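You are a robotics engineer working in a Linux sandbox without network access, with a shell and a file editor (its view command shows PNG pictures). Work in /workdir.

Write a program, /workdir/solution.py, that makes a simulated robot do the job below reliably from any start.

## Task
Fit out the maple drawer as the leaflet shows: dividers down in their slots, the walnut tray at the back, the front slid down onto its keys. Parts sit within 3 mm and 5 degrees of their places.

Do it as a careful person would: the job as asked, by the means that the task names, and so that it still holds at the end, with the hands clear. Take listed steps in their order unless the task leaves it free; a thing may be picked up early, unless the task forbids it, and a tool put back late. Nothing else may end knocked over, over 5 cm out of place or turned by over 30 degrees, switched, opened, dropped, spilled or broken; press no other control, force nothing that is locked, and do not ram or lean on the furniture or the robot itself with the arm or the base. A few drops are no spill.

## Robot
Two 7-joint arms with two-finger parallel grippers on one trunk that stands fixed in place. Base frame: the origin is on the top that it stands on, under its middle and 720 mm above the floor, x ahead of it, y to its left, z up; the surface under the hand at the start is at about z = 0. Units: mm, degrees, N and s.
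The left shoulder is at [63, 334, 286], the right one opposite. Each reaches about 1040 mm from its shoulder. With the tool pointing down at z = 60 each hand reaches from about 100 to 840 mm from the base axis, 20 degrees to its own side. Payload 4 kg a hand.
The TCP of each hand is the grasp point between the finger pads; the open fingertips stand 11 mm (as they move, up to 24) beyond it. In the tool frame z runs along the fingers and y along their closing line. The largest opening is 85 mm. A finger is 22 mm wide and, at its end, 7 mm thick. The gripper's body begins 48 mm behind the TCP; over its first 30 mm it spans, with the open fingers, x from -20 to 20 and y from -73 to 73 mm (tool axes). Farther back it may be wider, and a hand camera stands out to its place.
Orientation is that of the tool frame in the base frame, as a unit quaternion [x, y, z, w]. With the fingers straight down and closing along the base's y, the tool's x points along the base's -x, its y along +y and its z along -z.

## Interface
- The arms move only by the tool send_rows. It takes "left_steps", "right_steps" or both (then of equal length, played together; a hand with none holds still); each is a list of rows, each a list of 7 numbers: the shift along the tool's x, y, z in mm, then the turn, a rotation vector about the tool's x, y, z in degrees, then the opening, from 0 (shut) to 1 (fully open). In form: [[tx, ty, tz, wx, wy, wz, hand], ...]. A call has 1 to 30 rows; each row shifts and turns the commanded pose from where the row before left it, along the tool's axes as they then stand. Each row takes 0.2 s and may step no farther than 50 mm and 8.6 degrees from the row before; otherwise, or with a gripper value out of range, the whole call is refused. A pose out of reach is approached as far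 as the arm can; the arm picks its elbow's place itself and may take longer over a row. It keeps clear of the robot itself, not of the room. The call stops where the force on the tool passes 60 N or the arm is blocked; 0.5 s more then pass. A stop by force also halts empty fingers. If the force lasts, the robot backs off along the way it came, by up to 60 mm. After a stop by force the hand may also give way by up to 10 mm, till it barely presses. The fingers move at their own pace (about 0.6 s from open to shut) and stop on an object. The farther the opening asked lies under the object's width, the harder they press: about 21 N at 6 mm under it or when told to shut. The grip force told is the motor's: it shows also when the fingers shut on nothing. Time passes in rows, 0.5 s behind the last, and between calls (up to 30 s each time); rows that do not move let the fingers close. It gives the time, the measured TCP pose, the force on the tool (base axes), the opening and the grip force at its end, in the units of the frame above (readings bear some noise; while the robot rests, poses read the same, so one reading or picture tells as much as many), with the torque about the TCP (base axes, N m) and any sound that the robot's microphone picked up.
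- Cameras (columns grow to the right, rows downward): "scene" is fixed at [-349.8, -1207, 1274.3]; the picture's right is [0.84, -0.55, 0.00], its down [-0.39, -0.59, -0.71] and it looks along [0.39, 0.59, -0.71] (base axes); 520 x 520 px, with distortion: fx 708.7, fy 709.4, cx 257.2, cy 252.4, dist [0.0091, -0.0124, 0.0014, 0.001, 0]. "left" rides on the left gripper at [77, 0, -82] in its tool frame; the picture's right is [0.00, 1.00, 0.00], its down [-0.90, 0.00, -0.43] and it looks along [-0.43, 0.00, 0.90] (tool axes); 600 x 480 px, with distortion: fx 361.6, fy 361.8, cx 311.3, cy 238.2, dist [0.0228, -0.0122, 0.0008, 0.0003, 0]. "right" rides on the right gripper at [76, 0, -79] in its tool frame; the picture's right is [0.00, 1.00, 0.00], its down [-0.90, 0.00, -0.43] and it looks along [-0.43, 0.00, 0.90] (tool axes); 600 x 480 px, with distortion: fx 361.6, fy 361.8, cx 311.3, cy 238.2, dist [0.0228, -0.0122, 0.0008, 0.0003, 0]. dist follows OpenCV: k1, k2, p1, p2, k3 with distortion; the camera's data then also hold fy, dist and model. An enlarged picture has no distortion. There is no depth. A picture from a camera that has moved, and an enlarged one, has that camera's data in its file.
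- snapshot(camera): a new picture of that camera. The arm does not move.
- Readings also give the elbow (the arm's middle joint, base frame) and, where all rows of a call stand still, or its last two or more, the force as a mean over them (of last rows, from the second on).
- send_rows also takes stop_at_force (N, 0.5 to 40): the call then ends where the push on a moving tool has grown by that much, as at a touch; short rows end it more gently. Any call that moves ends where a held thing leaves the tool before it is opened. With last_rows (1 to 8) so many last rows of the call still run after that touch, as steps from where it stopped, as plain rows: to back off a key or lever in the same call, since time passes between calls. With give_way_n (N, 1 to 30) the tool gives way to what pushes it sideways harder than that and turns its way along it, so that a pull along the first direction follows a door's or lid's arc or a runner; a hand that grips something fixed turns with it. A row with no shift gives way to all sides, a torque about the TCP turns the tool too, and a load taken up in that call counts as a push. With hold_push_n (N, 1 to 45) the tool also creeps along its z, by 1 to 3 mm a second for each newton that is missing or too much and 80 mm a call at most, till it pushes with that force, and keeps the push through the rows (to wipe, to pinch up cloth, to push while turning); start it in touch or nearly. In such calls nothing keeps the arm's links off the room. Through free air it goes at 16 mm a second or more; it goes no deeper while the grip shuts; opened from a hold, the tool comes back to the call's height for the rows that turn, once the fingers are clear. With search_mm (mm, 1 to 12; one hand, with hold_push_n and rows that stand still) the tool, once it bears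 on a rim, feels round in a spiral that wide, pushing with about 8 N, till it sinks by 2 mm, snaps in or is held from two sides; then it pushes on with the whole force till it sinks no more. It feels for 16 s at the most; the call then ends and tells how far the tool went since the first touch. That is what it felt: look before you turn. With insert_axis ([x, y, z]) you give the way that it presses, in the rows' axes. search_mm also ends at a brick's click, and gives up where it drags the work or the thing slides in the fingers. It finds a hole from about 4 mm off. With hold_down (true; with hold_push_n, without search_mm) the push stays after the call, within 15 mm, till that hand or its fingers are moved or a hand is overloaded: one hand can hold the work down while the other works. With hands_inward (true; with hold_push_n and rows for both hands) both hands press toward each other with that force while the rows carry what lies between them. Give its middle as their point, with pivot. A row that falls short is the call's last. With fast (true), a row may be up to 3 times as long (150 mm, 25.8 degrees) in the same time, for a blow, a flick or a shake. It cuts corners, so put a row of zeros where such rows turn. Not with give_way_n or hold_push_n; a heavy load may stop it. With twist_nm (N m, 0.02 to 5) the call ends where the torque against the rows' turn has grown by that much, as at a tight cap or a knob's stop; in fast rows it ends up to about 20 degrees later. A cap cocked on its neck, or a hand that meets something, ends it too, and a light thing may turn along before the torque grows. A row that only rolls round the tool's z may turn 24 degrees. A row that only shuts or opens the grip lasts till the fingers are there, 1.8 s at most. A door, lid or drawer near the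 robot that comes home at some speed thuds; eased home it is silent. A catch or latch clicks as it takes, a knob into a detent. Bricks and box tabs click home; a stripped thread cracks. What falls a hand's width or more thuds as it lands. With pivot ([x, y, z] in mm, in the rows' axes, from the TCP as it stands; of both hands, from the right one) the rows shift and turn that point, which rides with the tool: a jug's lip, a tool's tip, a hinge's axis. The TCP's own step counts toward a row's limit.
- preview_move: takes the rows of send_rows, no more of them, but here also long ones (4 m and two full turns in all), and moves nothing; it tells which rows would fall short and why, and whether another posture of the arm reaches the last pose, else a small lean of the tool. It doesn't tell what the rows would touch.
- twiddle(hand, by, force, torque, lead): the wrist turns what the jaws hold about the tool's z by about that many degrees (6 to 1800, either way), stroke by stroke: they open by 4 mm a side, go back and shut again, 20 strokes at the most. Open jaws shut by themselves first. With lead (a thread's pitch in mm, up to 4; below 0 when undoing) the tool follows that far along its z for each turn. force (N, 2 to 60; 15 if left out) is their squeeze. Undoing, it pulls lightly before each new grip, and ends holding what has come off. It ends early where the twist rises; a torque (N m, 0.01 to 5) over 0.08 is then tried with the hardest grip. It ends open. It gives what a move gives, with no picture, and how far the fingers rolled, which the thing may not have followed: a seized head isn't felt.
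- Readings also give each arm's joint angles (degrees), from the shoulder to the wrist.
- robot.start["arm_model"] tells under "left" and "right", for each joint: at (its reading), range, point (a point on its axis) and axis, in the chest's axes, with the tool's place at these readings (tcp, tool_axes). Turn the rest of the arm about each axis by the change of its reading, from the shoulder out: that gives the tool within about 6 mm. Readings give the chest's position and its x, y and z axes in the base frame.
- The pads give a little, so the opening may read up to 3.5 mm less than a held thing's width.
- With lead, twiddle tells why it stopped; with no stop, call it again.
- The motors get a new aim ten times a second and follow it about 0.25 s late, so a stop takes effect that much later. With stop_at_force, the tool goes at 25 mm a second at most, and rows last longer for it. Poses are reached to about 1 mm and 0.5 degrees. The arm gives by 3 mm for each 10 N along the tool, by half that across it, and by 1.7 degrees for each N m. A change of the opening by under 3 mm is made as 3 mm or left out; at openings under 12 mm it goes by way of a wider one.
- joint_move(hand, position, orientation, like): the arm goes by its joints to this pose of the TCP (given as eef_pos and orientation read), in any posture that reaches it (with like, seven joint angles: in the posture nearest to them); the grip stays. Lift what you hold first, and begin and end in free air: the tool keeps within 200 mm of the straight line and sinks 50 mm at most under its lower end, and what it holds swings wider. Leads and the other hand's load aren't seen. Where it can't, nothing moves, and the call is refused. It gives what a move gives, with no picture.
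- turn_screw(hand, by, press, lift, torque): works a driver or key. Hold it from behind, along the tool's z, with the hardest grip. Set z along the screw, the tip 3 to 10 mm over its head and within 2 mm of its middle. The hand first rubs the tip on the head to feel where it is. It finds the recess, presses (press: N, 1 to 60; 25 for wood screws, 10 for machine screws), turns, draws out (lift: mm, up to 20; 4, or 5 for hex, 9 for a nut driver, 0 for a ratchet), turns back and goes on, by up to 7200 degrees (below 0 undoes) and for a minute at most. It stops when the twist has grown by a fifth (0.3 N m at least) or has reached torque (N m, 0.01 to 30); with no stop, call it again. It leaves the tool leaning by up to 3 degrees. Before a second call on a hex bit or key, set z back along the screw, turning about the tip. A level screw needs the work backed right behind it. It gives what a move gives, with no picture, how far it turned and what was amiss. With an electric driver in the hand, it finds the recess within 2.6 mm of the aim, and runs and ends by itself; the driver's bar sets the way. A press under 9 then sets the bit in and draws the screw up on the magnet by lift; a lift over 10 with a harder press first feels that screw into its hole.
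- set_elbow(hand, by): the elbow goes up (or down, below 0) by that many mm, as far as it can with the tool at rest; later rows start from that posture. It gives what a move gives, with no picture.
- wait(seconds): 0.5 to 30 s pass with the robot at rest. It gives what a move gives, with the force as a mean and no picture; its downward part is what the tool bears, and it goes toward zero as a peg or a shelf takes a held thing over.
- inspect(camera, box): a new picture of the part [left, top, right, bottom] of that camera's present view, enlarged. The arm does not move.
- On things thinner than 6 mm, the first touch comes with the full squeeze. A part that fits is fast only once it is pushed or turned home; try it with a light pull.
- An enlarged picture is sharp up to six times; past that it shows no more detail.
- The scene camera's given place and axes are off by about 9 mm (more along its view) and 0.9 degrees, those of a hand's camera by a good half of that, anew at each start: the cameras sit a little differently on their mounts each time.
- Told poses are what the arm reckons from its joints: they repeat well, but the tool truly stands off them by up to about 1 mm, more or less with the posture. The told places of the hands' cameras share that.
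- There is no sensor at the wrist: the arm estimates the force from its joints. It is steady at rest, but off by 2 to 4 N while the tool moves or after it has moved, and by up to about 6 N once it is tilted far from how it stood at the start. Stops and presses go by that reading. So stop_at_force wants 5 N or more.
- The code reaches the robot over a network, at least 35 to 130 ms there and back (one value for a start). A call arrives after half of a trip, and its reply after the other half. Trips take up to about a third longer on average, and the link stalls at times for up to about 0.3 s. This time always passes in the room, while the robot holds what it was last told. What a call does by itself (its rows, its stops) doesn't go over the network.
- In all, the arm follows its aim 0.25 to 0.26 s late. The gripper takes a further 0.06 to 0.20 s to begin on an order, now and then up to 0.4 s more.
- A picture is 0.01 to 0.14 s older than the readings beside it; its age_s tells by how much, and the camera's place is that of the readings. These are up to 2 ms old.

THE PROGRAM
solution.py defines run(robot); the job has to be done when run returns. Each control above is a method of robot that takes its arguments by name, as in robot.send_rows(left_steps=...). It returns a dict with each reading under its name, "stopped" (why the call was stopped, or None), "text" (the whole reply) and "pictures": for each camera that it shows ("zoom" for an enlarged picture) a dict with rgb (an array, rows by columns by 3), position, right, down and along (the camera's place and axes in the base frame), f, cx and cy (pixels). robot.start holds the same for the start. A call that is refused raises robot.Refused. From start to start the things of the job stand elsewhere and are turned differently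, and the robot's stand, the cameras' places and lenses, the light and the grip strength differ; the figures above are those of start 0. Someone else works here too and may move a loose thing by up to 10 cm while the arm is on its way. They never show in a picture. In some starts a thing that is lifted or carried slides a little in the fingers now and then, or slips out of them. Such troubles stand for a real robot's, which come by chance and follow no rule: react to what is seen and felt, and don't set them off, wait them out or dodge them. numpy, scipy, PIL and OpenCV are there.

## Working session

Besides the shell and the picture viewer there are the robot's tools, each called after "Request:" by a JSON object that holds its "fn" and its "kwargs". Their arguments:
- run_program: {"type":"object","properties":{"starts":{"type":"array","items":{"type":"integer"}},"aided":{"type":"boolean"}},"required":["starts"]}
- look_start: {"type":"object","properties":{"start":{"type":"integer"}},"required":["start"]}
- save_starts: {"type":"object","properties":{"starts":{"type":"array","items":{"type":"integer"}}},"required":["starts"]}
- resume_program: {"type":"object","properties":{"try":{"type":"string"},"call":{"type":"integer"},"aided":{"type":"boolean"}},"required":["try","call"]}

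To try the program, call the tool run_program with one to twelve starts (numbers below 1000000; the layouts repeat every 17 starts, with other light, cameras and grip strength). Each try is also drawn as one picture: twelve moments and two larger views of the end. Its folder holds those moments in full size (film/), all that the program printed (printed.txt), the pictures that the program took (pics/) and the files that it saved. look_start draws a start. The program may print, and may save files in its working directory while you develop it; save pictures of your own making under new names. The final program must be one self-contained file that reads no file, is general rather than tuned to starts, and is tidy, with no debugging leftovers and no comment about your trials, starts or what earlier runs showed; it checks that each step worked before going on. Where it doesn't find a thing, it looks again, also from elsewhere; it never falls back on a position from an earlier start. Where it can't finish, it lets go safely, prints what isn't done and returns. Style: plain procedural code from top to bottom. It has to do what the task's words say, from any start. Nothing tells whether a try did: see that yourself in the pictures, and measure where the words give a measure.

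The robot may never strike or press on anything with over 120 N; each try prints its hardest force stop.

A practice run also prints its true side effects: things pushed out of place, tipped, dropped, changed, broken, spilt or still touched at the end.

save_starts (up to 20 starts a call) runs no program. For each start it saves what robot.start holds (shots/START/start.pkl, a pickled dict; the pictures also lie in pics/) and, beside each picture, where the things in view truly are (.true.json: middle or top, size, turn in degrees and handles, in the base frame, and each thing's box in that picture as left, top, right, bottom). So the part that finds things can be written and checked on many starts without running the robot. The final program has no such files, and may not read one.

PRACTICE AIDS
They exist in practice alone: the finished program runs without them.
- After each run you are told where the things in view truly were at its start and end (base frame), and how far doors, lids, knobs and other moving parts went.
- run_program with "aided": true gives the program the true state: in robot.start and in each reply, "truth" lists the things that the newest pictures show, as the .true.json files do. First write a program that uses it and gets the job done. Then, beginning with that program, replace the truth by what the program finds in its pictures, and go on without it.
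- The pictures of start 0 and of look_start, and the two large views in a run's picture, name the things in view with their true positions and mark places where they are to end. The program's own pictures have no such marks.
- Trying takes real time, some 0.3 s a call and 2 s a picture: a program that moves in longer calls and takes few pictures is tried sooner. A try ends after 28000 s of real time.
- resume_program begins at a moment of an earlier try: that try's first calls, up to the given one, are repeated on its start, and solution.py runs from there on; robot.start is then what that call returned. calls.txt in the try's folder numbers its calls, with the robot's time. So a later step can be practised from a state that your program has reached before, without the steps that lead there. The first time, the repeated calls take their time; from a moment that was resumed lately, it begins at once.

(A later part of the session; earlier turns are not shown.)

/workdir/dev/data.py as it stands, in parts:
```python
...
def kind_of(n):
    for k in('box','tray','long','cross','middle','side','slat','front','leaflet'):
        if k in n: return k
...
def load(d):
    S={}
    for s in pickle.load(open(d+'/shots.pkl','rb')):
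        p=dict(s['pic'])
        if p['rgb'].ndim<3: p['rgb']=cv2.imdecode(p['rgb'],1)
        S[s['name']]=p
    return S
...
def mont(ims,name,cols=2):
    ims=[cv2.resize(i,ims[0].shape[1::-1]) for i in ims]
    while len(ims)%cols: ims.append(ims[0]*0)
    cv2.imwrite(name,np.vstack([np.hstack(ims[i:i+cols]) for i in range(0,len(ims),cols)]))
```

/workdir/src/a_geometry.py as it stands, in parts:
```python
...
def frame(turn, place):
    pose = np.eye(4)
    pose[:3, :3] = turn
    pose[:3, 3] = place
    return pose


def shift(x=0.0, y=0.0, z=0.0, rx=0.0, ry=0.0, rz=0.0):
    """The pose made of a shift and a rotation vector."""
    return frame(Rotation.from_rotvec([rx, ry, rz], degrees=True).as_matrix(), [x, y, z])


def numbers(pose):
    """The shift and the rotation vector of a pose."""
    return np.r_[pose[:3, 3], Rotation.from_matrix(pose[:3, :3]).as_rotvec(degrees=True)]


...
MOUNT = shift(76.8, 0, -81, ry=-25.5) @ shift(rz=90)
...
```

```bash
cd /workdir; cut -c1-200 runs/010_start4/log.txt
```

```text
[1] travel right [ 400. -570.  330.] 180 True [-60.6, 17.7, -34.7, 84.3, 9.9, 81.0, 26.0] [114.9, -441.9, 687.9]
[2] travel left [480.  80. 490.] 180 True [28.0, 29.4, -7.0, 32.7, 3.8, 117.1, -32.4] [244.9, 238.0, 653.2]
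[3] box 0.66 [393.99 -35.62  90.42   0.     0.     1.69]
[4] travel left [410. -21. 330.] -138 True [44.2, 25.4, -1.2, 69.4, 0.6, 85.0, -87.6] [193.0, 208.0, 665.9]
[6] travel left [352.  11. 323.] 132 True [33.1, 3.9, -15.1, 103.2, 1.4, 52.8, -1.2] [85.9, 320.0, 705.9]
[8] travel left [378. -51. 330.] 42 True [34.3, 28.2, -27.6, 68.2, 12.6, 86.4, 77.6] [225.0, 224.9, 658.0]
[9] calib left [  1.96   5.88  10.07  -0.11   0.37   0.01 -10.22  -4.92   0.36  -0.13   0.07   0.3 ] 0.17
[10] travel left [500. 450. 490.] 180 True [-10.9, 23.4, 9.9, 42.6, -4.4, 114.1, 18.5] [224.0, 366.9, 670.9]
[11] rack 0.58 [355.97 218.18  45.1    0.     0.    -0.31]
[12] travel left [356. 202. 271.] 90 True [9.4, 5.2, -15.1, 108.4, 1.7, 66.6, 65.2] [96.9, 329.9, 705.1]
[13] long [355.52 150.72  46.23  -0.06   0.05  -0.31] 0.69
[13] cross [355.76 195.72  46.18  -0.06   0.05  -0.31] 0.7
[13] long [356.   240.72  46.14  -0.06   0.05  -0.31] 0.58
[13] cross [356.25 285.72  46.1   -0.06   0.05  -0.31] 0.61
[13] front 0.42 [ 377.39   77.19  101.99   -0.     -0.   -178.47]
[14] travel left [383.  86. 308.] -124 True [33.7, 14.0, -4.2, 90.2, 1.1, 75.9, -93.5] [147.0, 277.8, 694.0]
[16] travel left [384.  69. 308.] 128 True [22.4, 16.6, -21.9, 88.0, 6.3, 76.6, 7.6] [170.9, 290.0, 690.1]
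[17] front [0.28108120735764824, 0.22797278592186251] [ 371.88   77.54   95.79    0.53   -2.67 -177.95]
[17] room: shift 0
[17] ===== long
[17] grip long [0.  0.  4.5] room 6.0 wrist 145.27
[18] travel left [356. 151. 161.] 180 True [22.4, 17.1, -10.7, 117.4, 4.4, 45.8, -35.2] [175.1, 288.1, 688.0]
[19] pick long 0.7 [ 0.07 -0.58  0.07 -0.01 -0.   -0.05]
[22] closed 6.0 29.5 [-0.33  0.29 -0.47  0.    0.11  0.18] [1.2, -1.4, -1.6]
[24] travel left [338. -43. 255.] -88 True [53.2, 23.9, -0.3, 85.9, 0.2, 70.3, -145.4] [166.3, 196.9, 670.8]
[24] carried 6.0
[25] held 0.53 [ 0.01 -0.3   0.   -0.   -0.   -0.17] free [ 3.49 -0.38  0.76 -0.   -0.15 -0.09]
[25] parent 0.64 [ 0.07 -0.71 -0.1   0.11 -0.04  0.02]
[28] held 0.59 [ 0.01 -0.33  0.02 -0.   -0.   -0.13] free [ 4.18 -0.36  0.83 -0.    0.18 -0.12]
[28] parent 0.63 [-0.   -0.07 -0.21  0.02 -0.05 -0.  ]
[28] off [ 0.26 -0.49  0.3   0.06  0.02  0.07] lag [ 0.16  0.43 -0.03  0.01 -0.   -0.02]
[31] PROBE [-0.44  0.06 -0.22  0.04  0.04 -0.05] ([-0.8, 2.7, -1.0], [-0.34, -0.17, 0.18])
[31] held 0.58 [ 0.01 -0.35  0.01 -0.   -0.   -0.08] free [ 1.37 -0.46  2.68 -0.    1.85 -0.  ]
[32] HOME True [-0.43  0.2   0.85  0.08 -0.18 -0.04] [0.4, 2.0, 2.3]
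[34] ===== long
[34] grip long [0.  0.  4.5] room 6.0 wrist 137.01
[35] travel left [356. 241. 161.] 180 True [9.5, 12.9, -8.3, 123.6, 2.3, 43.9, -19.2] [152.1, 320.1, 696.0]
[36] pick long 0.72 [ 0.04 -0.51  0.08 -0.02  0.    0.01]
[39] closed 6.0 29.6 [ 0.43  0.04  0.11 -0.1   0.23 -0.21] [0.4, 0.1, -0.4]
[41] travel left [430. -40. 255.] -88 True [43.5, 31.6, -2.6, 73.3, 1.7, 75.2, -138.5] [224.1, 182.0, 644.1]
[41] carried 6.0
[42] held 0.45 [ 0.01 -0.38  0.   -0.   -0.   -0.18] free [ 2.19 -0.44  1.82  0.    0.16 -0.06]
[42] parent 0.61 [ 0.41  0.56  0.4   0.12  0.17 -0.05]
[45] held 0.52 [ 0.02 -0.36  0.01 -0.   -0.   -0.18] free [ 3.39 -0.39  1.16 -0.   -0.5  -0.11]
[45] parent 0.59 [-0.03 -0.09  0.14  0.03 -0.05 -0.01]
[45] off [-0.64 -0.5  -0.21 -0.1   0.07  0.02] lag [-0.77  0.43  0.04 -0.15 -0.05 -0.  ]
[48] PROBE [ 0.28 -0.37  0.03 -0.09 -0.07 -0.02] ([1.9, 1.3, -2.2], [-0.2, 0.23, 0.2])
[48] held 0.52 [ 0.01 -0.43  0.01 -0.   -0.    0.02] free [ 1.75 -0.52  2.97 -0.    2.26  0.11]
[49] HOME True [ 0.82 -0.31  1.13 -0.14 -0.12  0.01] [-0.6, 2.2, 1.5]
[51] ===== cross
[51] grip cross [0.  0.  4.5] room 5.27 wrist 45.57
[52] travel left [356. 196. 161.] 180 True [5.5, 15.9, -22.6, 120.5, 8.3, 45.2, -32.8] [173.0, 325.2, 691.1]
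[53] pick cross 0.8 [ 0.02 -0.75  0.12 -0.    0.   -0.05]
[56] closed 6.0 29.5 [ 0.27 -0.22 -0.03  0.09  0.02  0.07] [0.0, 2.4, 0.7]
[58] travel left [382.  23. 255.] -178 True [24.9, 24.1, -27.6, 89.0, 11.8, 69.9, -56.5] [216.1, 264.1, 671.1]
[58] carried 6.0
[59] held 0.54 [-0.   -0.41  0.    0.   -0.   -0.06] free [ 0.   -0.45  1.26  0.    1.6   0.01]
[59] parent 0.64 [-0.66 -0.24 -0.07 -0.06 -0.07  0.02]
[62] held 0.61 [-0.   -0.37  0.01  0.   -0.   -0.12] free [-0.   -0.38  0.53 -0.    0.03 -0.12]
[62] parent 0.65 [-0.23  0.07 -0.14 -0.11 -0.07  0.08]
[62] off [ 0.41  0.43  0.51  0.28  0.13 -0.28] lag [ 0.05 -0.53 -0.24  0.17 -0.06  0.14]
[65] PROBE [ 0.5  -0.03 -0.07 -0.21 -0.1  -0.16] ([0.9, 3.5, 0.4], [-0.36, 0.26, 0.12])
[65] held 0.62 [-0.   -0.35  0.01  0.   -0.   -0.17] free [-0.   -0.38  1.42 -0.    1.04 -0.15]
[66] HOME True [ 0.83  0.2   1.04 -0.11  0.33 -0.13] [1.7, 1.4, 1.7]
[68] ===== cross
[68] grip cross [0.  0.  4.5] room 6.0 wrist 50.09
[69] travel left [356. 286. 161.] 180 True [-10.7, 12.6, -22.1, 125.3, 6.6, 42.9, -16.0] [146.9, 352.1, 696.9]
[70] pick cross 0.8 [ 0.01 -0.56  0.14 -0.    0.   -0.01]
[73] closed 6.0 29.5 [-0.04 -0.07 -0.76  0.27 -0.24  0.15] [0.4, 0.1, -1.1]
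[75] travel left [383. -29. 255.] -178 True [29.1, 29.8, -30.7, 81.1, 15.1, 73.4, -62.5] [243.1, 235.0, 653.0]
[75] carried 6.0
[76] held 0.57 [-0.   -0.33  0.01  0.   -0.   -0.17] free [-0.   -0.33  0.3  -0.   -0.81 -0.16]
[76] parent 0.62 [ 0.46  0.26 -0.03 -0.07 -0.08 -0.01]
[79] held 0.63 [-0.   -0.3   0.02  0.   -0.   -0.19] free [ 0.   -0.36  0.98  0.   -0.17 -0.13]
[79] parent 0.6 [-0.13 -0.01 -0.15  0.02  0.06  0.02]
[79] off [ 0.14  0.53  0.16  0.15 -0.19  0.23] lag [ 0.04 -0.45 -0.01  0.17  0.13 -0.28]
[82] PROBE [ 0.5   0.21 -0.35  0.17  0.21 -0.18] ([2.7, -1.1, -1.0], [0.29, 0.31, 0.18])
[82] held 0.61 [-0.   -0.3   0.01  0.   -0.   -0.22] free [-0.   -0.36  1.02  0.    0.12 -0.18]
[83] HOME True [ 0.09 -0.07  1.4  -0.08  0.15 -0.01] [0.2, 0.2, 0.9]
[86] travel left [400. 570. 330.] 180 True [-38.9, 14.7, -4.5, 85.6, 1.3, 79.9, 34.3] [139.0, 401.1, 692.9]
[87] travel right [ 480. -120.  490.] 180 True [12.5, 29.8, -38.1, 36.5, 20.1, 117.8, -37.2] [262.9, -292.0, 653.0]
[88] box 0.6 [379.19 -33.27  88.82   0.     0.     2.7 ]
[89] travel right [394. -49. 330.] 133 True [19.1, 20.1, -30.1, 80.6, 9.8, 82.1, -96.3] [195.9, -290.1, 682.0]
[91] travel right [333. -76. 323.] -137 True [4.6, -4.5, -34.6, 110.4, -4.6, 53.5, 5.4] [24.1, -339.0, 705.1]
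[93] travel right [364. -17. 330.] -47 True [17.1, 22.5, -43.0, 80.3, 15.1, 82.9, 73.2] [212.0, -290.8, 675.8]
[94] calib right [ 2.91 -0.62  0.38  0.27  0.59  0.78  2.76 -9.61 -0.43 -0.11  0.1  -0.45] 0.19
[95] travel right [ 480. -400.  490.] 180 True [-13.7, 18.7, -7.3, 49.7, 2.5, 111.7, 7.7] [188.8, -367.1, 684.9]
[96] rack 0.51 [ 346.84 -415.14   46.29    0.      0.    -89.72]
[97] travel right [ 363. -415.  272.] -180 True [-20.7, 3.5, -5.0, 109.7, 0.3, 66.7, 16.1] [82.0, -343.7, 706.1]
[98] side [ 239.13 -415.27   45.86   -0.11    0.1   -90.1 ] 0.6
[98] middle [ 282.13 -415.35   45.76   -0.11    0.1   -90.1 ] 0.57
[98] side [ 325.13 -415.43   45.66   -0.11    0.1   -90.1 ] 0.6
[98] slat [ 368.1  -415.51   33.55   -0.11    0.1   -90.1 ] 0.53
[98] slat [ 411.1  -415.59   33.45   -0.11    0.1   -90.1 ] 0.5
[98] slat [ 454.1  -415.67   33.35   -0.11    0.1   -90.1 ] 0.59
[98] tray 0.64 [ 328.19 -247.86   32.77    0.      0.    179.74]
[99] travel right [ 334. -239.  239.] -126 True [-2.9, 2.9, -22.0, 117.2, 1.4, 60.0, 34.0] [79.1, -337.0, 706.0]
[101] travel right [ 334. -256.  239.] 126 True [-2.0, 2.1, -17.5, 118.0, 0.8, 59.9, -70.1] [73.2, -336.1, 706.1]
[102] tray [0.6366193271961874, 0.6328508395125814] [ 327.75 -248.23   32.83   -0.06   -0.23  179.71]
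[102] ===== middle
[102] grip middle [0.  0.  6.5] room 2.64 wrist 69.09
[103] travel right [ 282. -415.  162.] 90 True [-20.0, 3.7, 1.4, 134.2, -0.1, 42.2, -68.6] [84.0, -344.0, 706.0]
[104] pick middle 0.78 [-0.48 -0.3   0.07 -0.01 -0.   -0.16]
[107] closed 6.0 29.5 [-0.5  -0.2  -0.42 -0.07  0.05 -0.02] [0.3, 1.2, 0.4]
[109] travel right [ 385. -113.  255.] -178 True [11.8, 16.8, -28.6, 99.1, 8.8, 66.5, -40.4] [177.1, -312.1, 689.9]
[109] carried 6.0
[110] held 0.45 [-0.46 -0.55  0.02 -0.   -0.    0.07] free [-0.24 -0.56  1.82 -0.    1.29  0.05]
[110] parent 0.66 [ 0.02 -0.03 -0.11  0.03 -0.07 -0.06]
[113] held 0.51 [-0.48 -0.53  0.03 -0.   -0.01  0.03] free [-0.15 -0.5   1.43  0.    0.36 -0.06]
[113] parent 0.65 [ 0.05 -0.09  0.1   0.02 -0.03 -0.  ]
[113] off [ 0.03  0.25  0.6   0.14 -0.01  0.17] lag [ 0.08 -0.11 -0.67  0.16  0.03 -0.21]
[116] PROBE [ 0.42 -0.34 -0.39  0.15  0.02  0.35] ([0.4, -0.3, 2.1], [0.03, 0.13, 0.09])
[116] held 0.56 [-0.44 -0.43  0.02  0.   -0.   -0.08] free [-0.47 -0.52  1.26  0.    1.64  0.03]
[117] STOP stopped in row 17 (right hand): the force on the tool changed by as much as was asked; the commanded pose now lies on the row's line, as far along as the tool got []
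[117] HOME False [  0.36  -0.14 -15.11   0.14   0.24   0.19] [-0.3, 0.6, -1.4]
[119] ===== side
[119] grip side [0.  0.  4.5] room 6.0 wrist 64.65
[120] travel right [ 239. -415.  160.] 90 True [-19.4, -1.5, 5.2, 139.6, 1.1, 42.2, -66.1] [49.0, -332.1, 705.9]
[121] pick side 0.76 [ 0.23 -0.07  0.04 -0.13  0.    0.02]
[122] STOP None ['right hand out of reach, approached as far as the arm can: row 2 (row 2: joint 4 at its end (1 is at the shoulder); short by 28.0 mm and 0.0 degrees)']
[123] STOP None ['right hand out of reach, approached as far as the arm can: row 3 (row 3: joint 4 at its end (1 is at the shoulder); short by 6.0 mm and 0.0 degrees)']
[124] closed 0.0 25.5 [  0.6   -2.11 -44.95  -0.18  -0.22   0.18] [-0.2, -0.1, 1.7]
[126] travel right [477. -86. 255.] -178 True [-7.6, 51.2, -84.0, 80.7, 50.8, 91.1, -68.9] [380.0, -383.9, 554.0]
[126] carried 0.0
[127] held -0.06 [ 0.02 -1.15 -0.   -0.    0.   -0.14] free [ 1.27 -1.15  0.12  0.    0.07 -0.09]
[127] parent 0.7 [-0.07  0.05  0.12  0.01  0.    0.02]
[130] held -0.04 [ 0.   -1.2  -0.   -0.    0.   -0.18] free [ 0.07 -1.3  -7.14 -0.    2.85 -0.28]
[130] parent 0.69 [-0.02  0.02 -0.02  0.06  0.02  0.01]
[130] off [-0.56  0.26  0.36  0.06  0.17 -0.01] lag [-0.39 -0.2  -0.26  0.13 -0.18 -0.04]
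[133] PROBE [-0.13  0.18  0.04  0.07 -0.17  0.02] ([-0.6, -0.4, 1.2], [-0.09, -0.12, 0.08])
[133] held 0.03 [ 0.   -1.38 -0.   -0.    0.   -0.22] free [-0.   -1.36 -0.53 -0.    0.33 -0.18]
[134] HOME True [-0.54  0.28  2.14  0.07 -0.23  0.01] [0.3, 0.7, 1.7]
[136] ===== side
[136] grip side [0.  0.  4.5] room 6.0 wrist 107.75
[137] travel right [ 325. -415.  160.] -90 True [-65.8, 73.0, -116.4, 127.1, 60.5, 99.5, 22.1] [211.1, -700.9, 414.0]
[138] pick side 0.77 [ 0.4   0.47  0.07  0.12  0.   -0.04]
[141] closed 6.0 29.6 [-0.2   0.59  0.1   0.15  0.28 -0.32] [-1.2, 0.3, -0.2]
[143] travel right [292. -93. 255.] -178 True [-10.8, 18.2, -70.7, 108.2, 18.6, 66.5, -64.2] [181.0, -363.0, 686.9]
[143] carried 6.0
[144] held 0.56 [-0.02  0.6  -0.    0.   -0.    0.16] free [ 0.01  0.62  1.12  0.   -1.76  0.19]
[144] parent 0.66 [-0.06 -0.55  0.23 -0.02  0.03  0.04]
[147] held 0.66 [-0.02  0.56  0.    0.01 -0.    0.11] free [-0.21  0.56  2.46  0.01 -2.8   0.1 ]
[147] parent 0.63 [-0.01  0.15 -0.22  0.01 -0.03  0.  ]
[147] off [-0.44  0.16  0.48  0.14 -0.04 -0.  ] lag [ 0.42  0.05 -0.21 -0.14 -0.02 -0.05]
[150] PROBE [ 1.03 -0.03 -2.99 -0.17 -0.36 -0.04] ([1.9, -0.8, 8.8], [-0.29, 0.29, 0.05])
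[150] held 0.64 [-0.04  0.48  0.    0.   -0.    0.1 ] free [-0.63  0.5   2.31  0.   -2.78  0.12]
[151] STOP stopped in row 10 (right hand): the force on the tool changed by as much as was asked; the commanded pose now lies on the row's line, as far along as the tool got []
[151] HOME False [  1.59  -0.45 -44.19  -0.18  -0.05  -0.05] [1.6, -1.4, 2.0]
[153] ===== tray
[153] grip tray [ 0.  48.   4.5] room 16.9 wrist 40.61
[154] travel right [ 328. -296.  147.] 180 True [-46.4, 22.3, -66.3, 130.0, 29.2, 44.2, -40.3] [160.2, -448.0, 677.0]
[155] pick tray 0.72 [-0.14  0.33  0.06 -0.03 -0.03 -0.01]
[158] closed 8.0 30.7 [-0.5   0.08 -0.77 -0.22  0.19  0.13] [0.2, 0.2, 1.0]
[160] travel right [381. -31. 255.] -178 True [6.2, 31.7, -58.8, 90.0, 28.0, 74.2, -66.7] [276.1, -315.0, 647.0]
[160] carried 8.0
[161] held 0.61 [ 0.05  0.39  0.01 -0.   -0.01 -0.08] free [-0.07  0.44  0.09 -0.   -0.17 -0.04]
[161] parent 0.34 [ 0.39  0.23  0.32  0.02 -0.02 -0.03]
[164] held 0.66 [ 0.04  0.39  0.01 -0.   -0.01 -0.08] free [-0.05  0.43  0.07  0.   -0.15 -0.05]
[164] parent 0.33 [-0.45 -0.31 -0.39  0.14  0.06 -0.03]
[164] off [-0.75 -0.39  0.72  0.2   0.21  0.23] lag [ 0.52  0.   -0.52 -0.06  0.16 -0.2 ]
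[167] PROBE [-0.19 -0.23  0.09 -0.21  0.2  -0.22] ([0.0, -0.4, -0.9], [-0.12, 0.06, 0.09])
[167] held 0.64 [ 0.    0.4   0.   -0.   -0.   -0.06] free [-0.05  0.41  0.02 -0.   -0.1  -0.04]
[168] HOME True [-0.36 -0.21  0.71 -0.06  0.11 -0.27] [-0.5, 1.6, 0.8]
[170] ===== slat
[170] grip slat [ 0.   0.  14.5] room 4.0 wrist 74.59
[171] travel right [ 368. -416.  158.] 90 True [-44.7, 17.7, -36.0, 121.0, 14.6, 45.6, -90.4] [144.1, -422.1, 688.1]
[172] pick slat 0.62 [-0.42 -0.18  0.03 -0.   -0.    0.01]
[175] closed 6.0 29.4 [ 0.15  0.35 -0.51 -0.09  0.02  0.01] [-0.4, -0.2, 0.9]
[178] travel right [446.  19. 255.] -88 True [10.1, 48.2, -70.8, 72.5, 44.7, 88.0, 17.7] [366.1, -285.0, 571.0]
[178] carried 6.0
[179] held 0.43 [ 0.05 -0.65  0.   -0.   -0.    0.15] free [ 0.36 -0.72  3.02 -0.   -0.04  0.18]
[179] parent 0.62 [ 0.01 -0.54 -1.03  0.09  0.04  0.19]
[182] held 0.43 [-0.5  -0.52  0.01 -0.   -0.   -0.03] free [-0.63 -0.53  0.1  -0.    0.49  0.  ]
[182] parent 0.61 [-0.14 -0.05  0.38  0.06  0.09  0.01]
[182] off [-0.51  0.3  -0.37  0.14 -0.02 -0.35] lag [ 0.14 -0.06 -0.11  0.05 -0.04  0.17]
[185] PROBE [ 0.54  0.12 -0.59  0.09  0.05 -0.07] ([0.6, -0.2, 2.0], [0.04, -0.01, 0.0])
[185] held 0.48 [ 0.17 -0.4  -0.01 -0.    0.   -0.06] free [-0.39 -0.37 -1.04 -0.   -1.83 -0.19]
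[186] HOME True [ 0.5  -0.03  0.51  0.14  0.06 -0.08] [0.8, -0.1, 0.9]
[188] ===== slat
[188] grip slat [ 0.   0.  14.5] room 4.0 wrist 76.41
[189] travel right [ 411. -416.  158.] 90 True [-39.2, 22.7, -33.4, 113.8, 16.2, 48.2, -92.9] [179.2, -435.9, 675.2]
[190] pick slat 0.63 [-0.39 -0.21  0.01 -0.   -0.    0.01]
[193] closed 6.0 29.3 [-0.08  0.39 -0.52 -0.   -0.17 -0.08] [-0.2, 0.9, 1.0]
[196] travel right [380.  17. 255.] -88 True [9.4, 43.3, -73.4, 83.3, 41.6, 83.7, 9.9] [341.9, -292.9, 595.9]
[196] carried 6.0
[197] held 0.41 [ 0.15 -0.56 -0.   -0.    0.   -0.01] free [ 0.16 -0.63  0.73 -0.   -1.95  0.12]
[197] parent 0.59 [ 1.32  0.07 -0.61  0.02 -0.02  0.24]
[200] held 0.45 [-0.5  -0.54  0.02 -0.   -0.   -0.06] free [-0.7  -0.59  0.56 -0.    1.55  0.03]
[200] parent 0.59 [-0.11 -0.03  0.21  0.06 -0.07 -0.03]
[200] off [-0.72  0.46  0.22  0.01  0.07  0.14] lag [ 0.03 -0.28 -0.41  0.08 -0.14 -0.15]
[203] PROBE [ 0.14  0.89 -0.03 -0.01 -0.08 -0.13] ([1.2, -0.2, 1.6], [-0.09, 0.06, -0.02])
[203] held 0.51 [-0.36 -0.5   0.01 -0.   -0.   -0.14] free [-0.89 -0.54  0.75 -0.    2.84  0.03]
[204] HOME True [ 0.35  0.66  0.31 -0.12 -0.11 -0.02] [2.4, -1.6, 3.6]
[206] ===== slat
[206] grip slat [ 0.   0.  14.5] room 4.0 wrist 77.84
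[207] travel right [ 454. -416.  158.] 90 True [-33.8, 26.6, -29.4, 106.8, 16.0, 50.7, -93.1] [211.1, -437.9, 664.0]
[208] pick slat 0.65 [-0.47 -0.31  0.04 -0.05 -0.    0.01]
[211] closed 6.0 29.7 [ 0.41  0.57 -0.21 -0.17  0.19 -0.07] [-0.4, -0.1, 1.4]
[214] travel right [313.  14. 255.] -87 True [10.5, 38.0, -73.8, 91.5, 36.8, 79.0, 4.0] [312.1, -293.9, 620.9]
[214] carried 6.0
[215] held 0.42 [ 0.07 -0.55  0.   -0.   -0.    0.1 ] free [ 0.15 -0.61  1.27 -0.   -1.28  0.06]
[215] parent 0.59 [-0.04 -0.13 -0.31 -0.01 -0.   -0.  ]
[218] held 0.33 [-0.01 -0.53  0.    0.   -0.    0.11] free [ 0.29 -0.56  1.17 -0.   -1.94 -0.01]
[218] parent 0.59 [-0.2   0.07 -0.17  0.04 -0.02 -0.04]
[218] off [-0.02 -0.89 -0.14 -0.05  0.05  0.39] lag [ 0.07  1.1   0.28 -0.03 -0.09 -0.34]
[221] PROBE [ 0.2  -0.31 -0.2  -0.24 -0.09  0.11] ([2.0, 0.2, 2.3], [-0.1, -0.01, -0.01])
[221] held 0.33 [-0.16 -0.44 -0.    0.   -0.    0.26] free [-1.15 -0.33 -2.56  0.   -0.77  0.16]
[222] HOME True [ 0.74 -0.43 -0.5  -0.07  0.13  0.11] [-0.3, -0.4, 3.7]
[225] travel right [ 400. -570.  330.] 180 True [-81.6, 34.0, -80.0, 84.1, 33.3, 89.2, 3.1] [83.0, -558.9, 638.2]
[225] Traceback (most recent call last):
  File "solution.py", line 817, in run
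    try: _run(_Spy(robot))
         ~~~~^^^^^^^^^^^^^
  File "solution.py", line 774, in run
    fit_part(job, 'left', 'front', job.box, [shift(0, -133, 20)])
    ~~~~~~~~^^^^^^^^^^^^^^^^^^^^^^^^^^^^^^^^^^^^^^^^^^^^^^^^^^^^^
  File "solution.py", line 734, in fit_part
    thing = next(t for t in job.things if t.kind == kind and t.parent is None)
StopIteration

[225] END 401 s real
```

View /workdir/runs/010_start4/film.png

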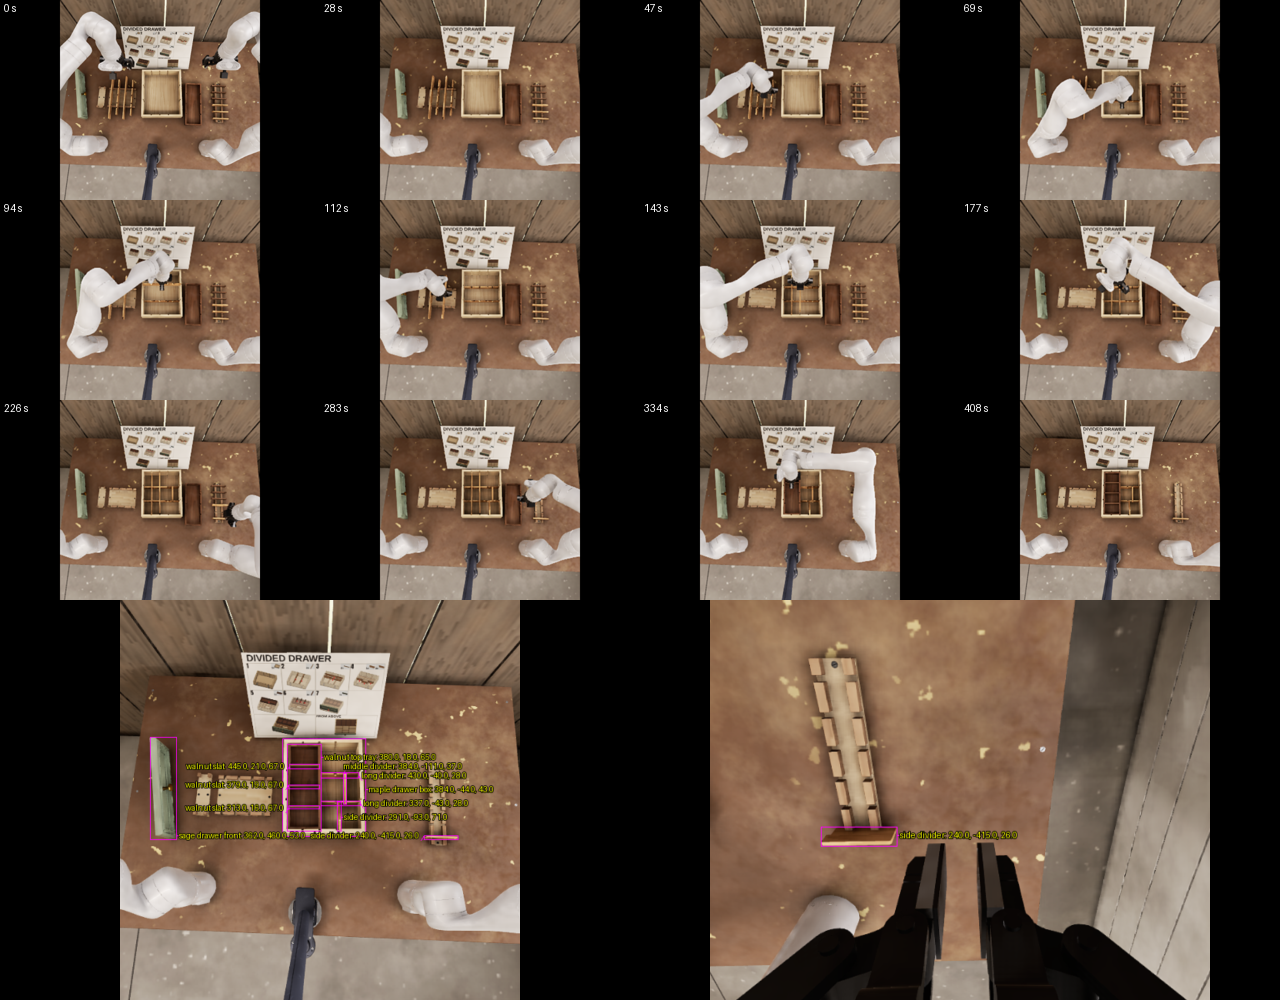

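```bash
cd /workdir; cat >> dev/data.py <<'E'
def calls_of(d):
    C=pickle.load(open(d+'/calls.pkl','rb'))
    return C
def pic_of(C,n):
    p=dict(list(C[n][2]['pictures'].values())[0]); p['rgb']=cv2.imdecode(p['rgb'],1); return p
E
cat > /tmp/t5.py <<'E'
exec(open('/workdir/dev/data.py').read())
C=calls_of('runs/010_start4')
for n in (104,110,116,127,144,147,150,161,179):
    print(n,[(t['name'][:6],t['centre'],t['yaw'],t['tilt'],t['foot_top_z']) for t in C[n][2].get('truth',[]) if kind_of(t['name']) in('middle','side') and t['centre'][1]>-300])
print(C[117][2]['text']); print(C[151][2]['text'])
def rd(r,h): return frame(Rotation.from_quat(r[h+'_orientation']).as_matrix(),r[h+'_eef_pos'])
for h in('left','right'):
    cmd=rd(C[0][2],h); last=None
    for n,(nm,kw,r) in enumerate(C):
        if h+'_steps' in kw:
            for row in kw[h+'_steps']: cmd=cmd@shift(*row[:6])
            if r['stopped'] or 'reach' in r['text']: break
            last=kw[h+'_steps']
        if nm=='snapshot' and kw['camera']==h:
            p=r['pictures'][h]; E=frame(Rotation.from_matrix(np.stack([p[k] for k in('right','down','along')],1)).as_matrix(),p['position'])@inv(MOUNT)
            print(h[0],n,E[:3,3].round(),E[:3,3]-cmd[:3,3],numbers(E@inv(cmd))[3:],'last step',round(norm([x for x in last if norm(x[:3])>1e-6][-1][:3]),1))
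mont([pic_of(C,n)['rgb'][:,:,::-1] for n in(116,127,144,150,161,11)],'/tmp/o.png',3)
E
python3 /tmp/t5.py
```

```text
104 []
110 [('middle', [385.0, -112.0, 228.0], 2.0, 0, [208.0, 248.0])]
116 [('middle', [387.0, -111.0, 101.0], 2.0, 0, [81.0, 121.0])]
127 [('middle', [386.0, -111.0, 38.0], 2.0, 13, [8.0, 69.0])]
144 [('side d', [292.0, -93.0, 231.0], -178.0, 0, [211.0, 252.0]), ('middle', [386.0, -111.0, 38.0], 2.0, 13, [8.0, 69.0])]
147 [('side d', [293.0, -93.0, 109.0], -178.0, 0, [89.0, 129.0]), ('middle', [386.0, -111.0, 38.0], 2.0, 13, [8.0, 69.0])]
150 [('side d', [294.0, -92.0, 104.0], -178.0, 1, [83.0, 125.0]), ('middle', [386.0, -111.0, 38.0], 2.0, 13, [8.0, 69.0])]
161 [('side d', [292.0, -93.0, 71.0], -178.0, 43, [23.0, 119.0]), ('middle', [385.0, -111.0, 38.0], 2.0, 13, [8.0, 69.0])]
179 [('side d', [291.0, -93.0, 71.0], -178.0, 43, [23.0, 120.0]), ('middle', [385.0, -112.0, 38.0], 2.0, 12, [8.0, 68.0])]
t: 218.7
left_eef_pos: [397.5, 569.7, 328.0]
left_orientation: [1.0, 0.0, -0.001, -0.001]
left_ft_force: [0.7, 1.4, -1.0]
left_ft_torque: [-0.2, 0.16, -0.01]
left_opening: 12.8
left_grip_force: 0.1
left_joint angles: [-38.8, 14.6, -4.4, 85.7, 1.3, 79.9, 34.3]
left_elbow: [139.0, 399.9, 693.0]
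right_eef_pos: [385.5, -111.5, 71.1]
right_orientation: [1.0, 0.018, 0.003, -0.001]
right_ft_force: [-0.3, 0.6, -1.4]
right_ft_torque: [-0.16, -0.05, 0.05]
right_opening: 6.0
right_grip_force: 29.5
right_joint angles: [18.6, 33.6, -21.1, 115.1, 20.8, 34.6, -51.8]
right_elbow: [281.1, -262.1, 637.1]
right joints allow a turn about the tool's z of: [210.0, -270.0]
chest position: [-0.1, -0.2, 285.9]
chest axes: [[1.0, 0.0, 0.0], [0.0, 1.0, 0.0], [0.0, 0.0, 1.0]]
stopped in row 17 (right hand): the force on the tool changed by as much as was asked; the commanded pose now lies on the row's line, as far along as the tool got
t: 277.5
left_eef_pos: [397.5, 569.7, 328.0]
left_orientation: [1.0, 0.0, -0.001, -0.001]
left_ft_force: [0.3, 1.8, -1.0]
left_ft_torque: [-0.25, 0.08, 0.01]
left_opening: 12.8
left_grip_force: 0.1
left_joint angles: [-38.8, 14.6, -4.4, 85.7, 1.3, 79.9, 34.3]
left_elbow: [139.0, 399.9, 693.0]
right_eef_pos: [293.2, -92.1, 97.7]
right_orientation: [1.0, 0.02, 0.002, 0.001]
right_ft_force: [1.6, -1.4, 2.0]
right_ft_torque: [0.02, 0.1, 0.05]
right_opening: 6.0
right_grip_force: 30.4
right_joint angles: [9.2, 33.1, -50.3, 123.4, 39.9, 41.3, -84.3]
right_elbow: [284.1, -302.2, 641.1]
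right joints allow a turn about the tool's z of: [200.0, -300.0]
chest position: [-0.1, -0.2, 285.9]
chest axes: [[1.0, 0.0, 0.0], [0.0, 1.0, 0.0], [0.0, 0.0, 1.0]]
stopped in row 10 (right hand): the force on the tool changed by as much as was asked; the commanded pose now lies on the row's line, as far along as the tool got
l 3 [480.  81. 492.] [-0.01  1.47  1.77] [-0.66 -0.7  -0.08] last step 6.8
l 5 [410. -19. 331.] [0.01 1.58 0.9 ] [-0.12 -0.14 -0.23] last step 33.6
l 7 [352.  12. 324.] [0.82 0.83 1.32] [-0.25 -0.   -0.03] last step 5.2
l 9 [378. -50. 331.] [0.23 0.59 1.23] [-0.13  0.08  0.08] last step 5.2
l 11 [500. 451. 491.] [0.27 1.14 0.83] [-0.03 -0.05 -0.44] last step 28.4
l 13 [357. 203. 271.] [0.79 1.21 0.31] [ 0.16  0.02 -0.13] last step 27.8
l 15 [383.  87. 309.] [0.17 0.83 0.28] [ 0.04  0.07 -0.24] last step 6.3
l 17 [384.  70. 309.] [0.46 1.01 0.38] [-0.06 -0.03 -0.24] last step 1.1
l 19 [356. 152. 161.] [0.93 1.34 0.32] [-0.03 -0.08 -0.2 ] last step 39.3
l 25 [337. -44. 255.] [-0.69  0.44  0.48] [ 0.07 -0.1  -0.48] last step 14.9
l 28 [338. -43. 134.] [-0.04  0.75  0.51] [ 0.06 -0.09 -0.46] last step 2.5
l 31 [338. -44. 126.] [0.05 0.33 0.73] [ 0.1  -0.05 -0.42] last step 1.4
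l 36 [355. 241. 160.] [0.78 1.05 0.62] [-0.08  0.15 -0.27] last step 39.4
l 42 [431. -39. 255.] [0.42 0.93 0.81] [-0.11  0.04 -0.1 ] last step 30.0
l 45 [431. -40. 134.] [ 0.79 -0.04  0.77] [-0.15 -0.12 -0.1 ] last step 2.5
l 48 [430. -39. 126.] [0.43 0.21 0.74] [-0.21 -0.21 -0.07] last step 1.4
l 53 [356. 197. 161.] [1.02 1.41 0.46] [-0.2   0.08 -0.26] last step 39.3
l 59 [383.  22. 254.] [0.97 0.91 0.34] [-0.1   0.08 -0.32] last step 43.5
l 62 [382.  23. 134.] [0.83 1.23 0.57] [ 0.07  0.15 -0.46] last step 2.5
l 65 [382.  23. 126.] [1.29 1.29 0.64] [-0.15  0.24 -0.31] last step 1.4
l 70 [354. 286. 159.] [ 1.08  1.44 -0.54] [-0.19 -0.04 -0.07] last step 39.4
l 76 [384. -30. 254.] [ 1.17  1.04 -0.14] [-0.13  0.16 -0.48] last step 39.5
l 79 [383. -28. 135.] [ 0.87  1.23 -0.14] [ 0.05  0.04 -0.2 ] last step 2.5
l 82 [384. -29. 127.] [1.37 1.04 0.2 ] [ 0.23 -0.16 -0.02] last step 1.4
r 88 [ 479. -120.  491.] [-0.63 -0.41  0.71] [ 0.02  0.23 -0.19] last step 44.0
r 90 [394. -50. 329.] [-0.54 -0.69 -0.43] [ 0.02  0.23 -0.2 ] last step 27.9
r 92 [333. -77. 323.] [-0.35 -0.64  0.49] [-0.12  0.12 -0.17] last step 5.2
r 94 [363. -17. 330.] [-1.27 -0.08  0.39] [ 0.18  0.07 -0.1 ] last step 5.2
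r 96 [ 479. -400.  491.] [-0.76 -0.07  0.85] [-0.05  0.11 -0.07] last step 23.9
r 98 [ 362. -415.  272.] [-0.82 -0.13 -0.17] [0.02 0.01 0.11] last step 41.3
r 100 [ 333. -240.  239.] [-1.15 -0.16  0.17] [-0.12 -0.05 -0.12] last step 15.8
r 102 [ 334. -256.  239.] [-0.38  0.04  0.16] [-0.06 -0.07 -0.07] last step 15.8
r 104 [ 281. -416.  162.] [-0.76 -0.42  0.16] [ 0.02  0.06 -0.1 ] last step 37.7
r 110 [ 384. -112.  254.] [-1.   -0.27 -0.49] [-0.1   0.1   0.02] last step 24.5
r 113 [ 385. -112.  136.] [-1.13 -0.36  0.17] [0.06 0.07 0.23] last step 2.5
r 116 [ 386. -112.  128.] [-0.73  0.01  0.56] [ 0.21  0.06 -0.12] last step 1.4
```

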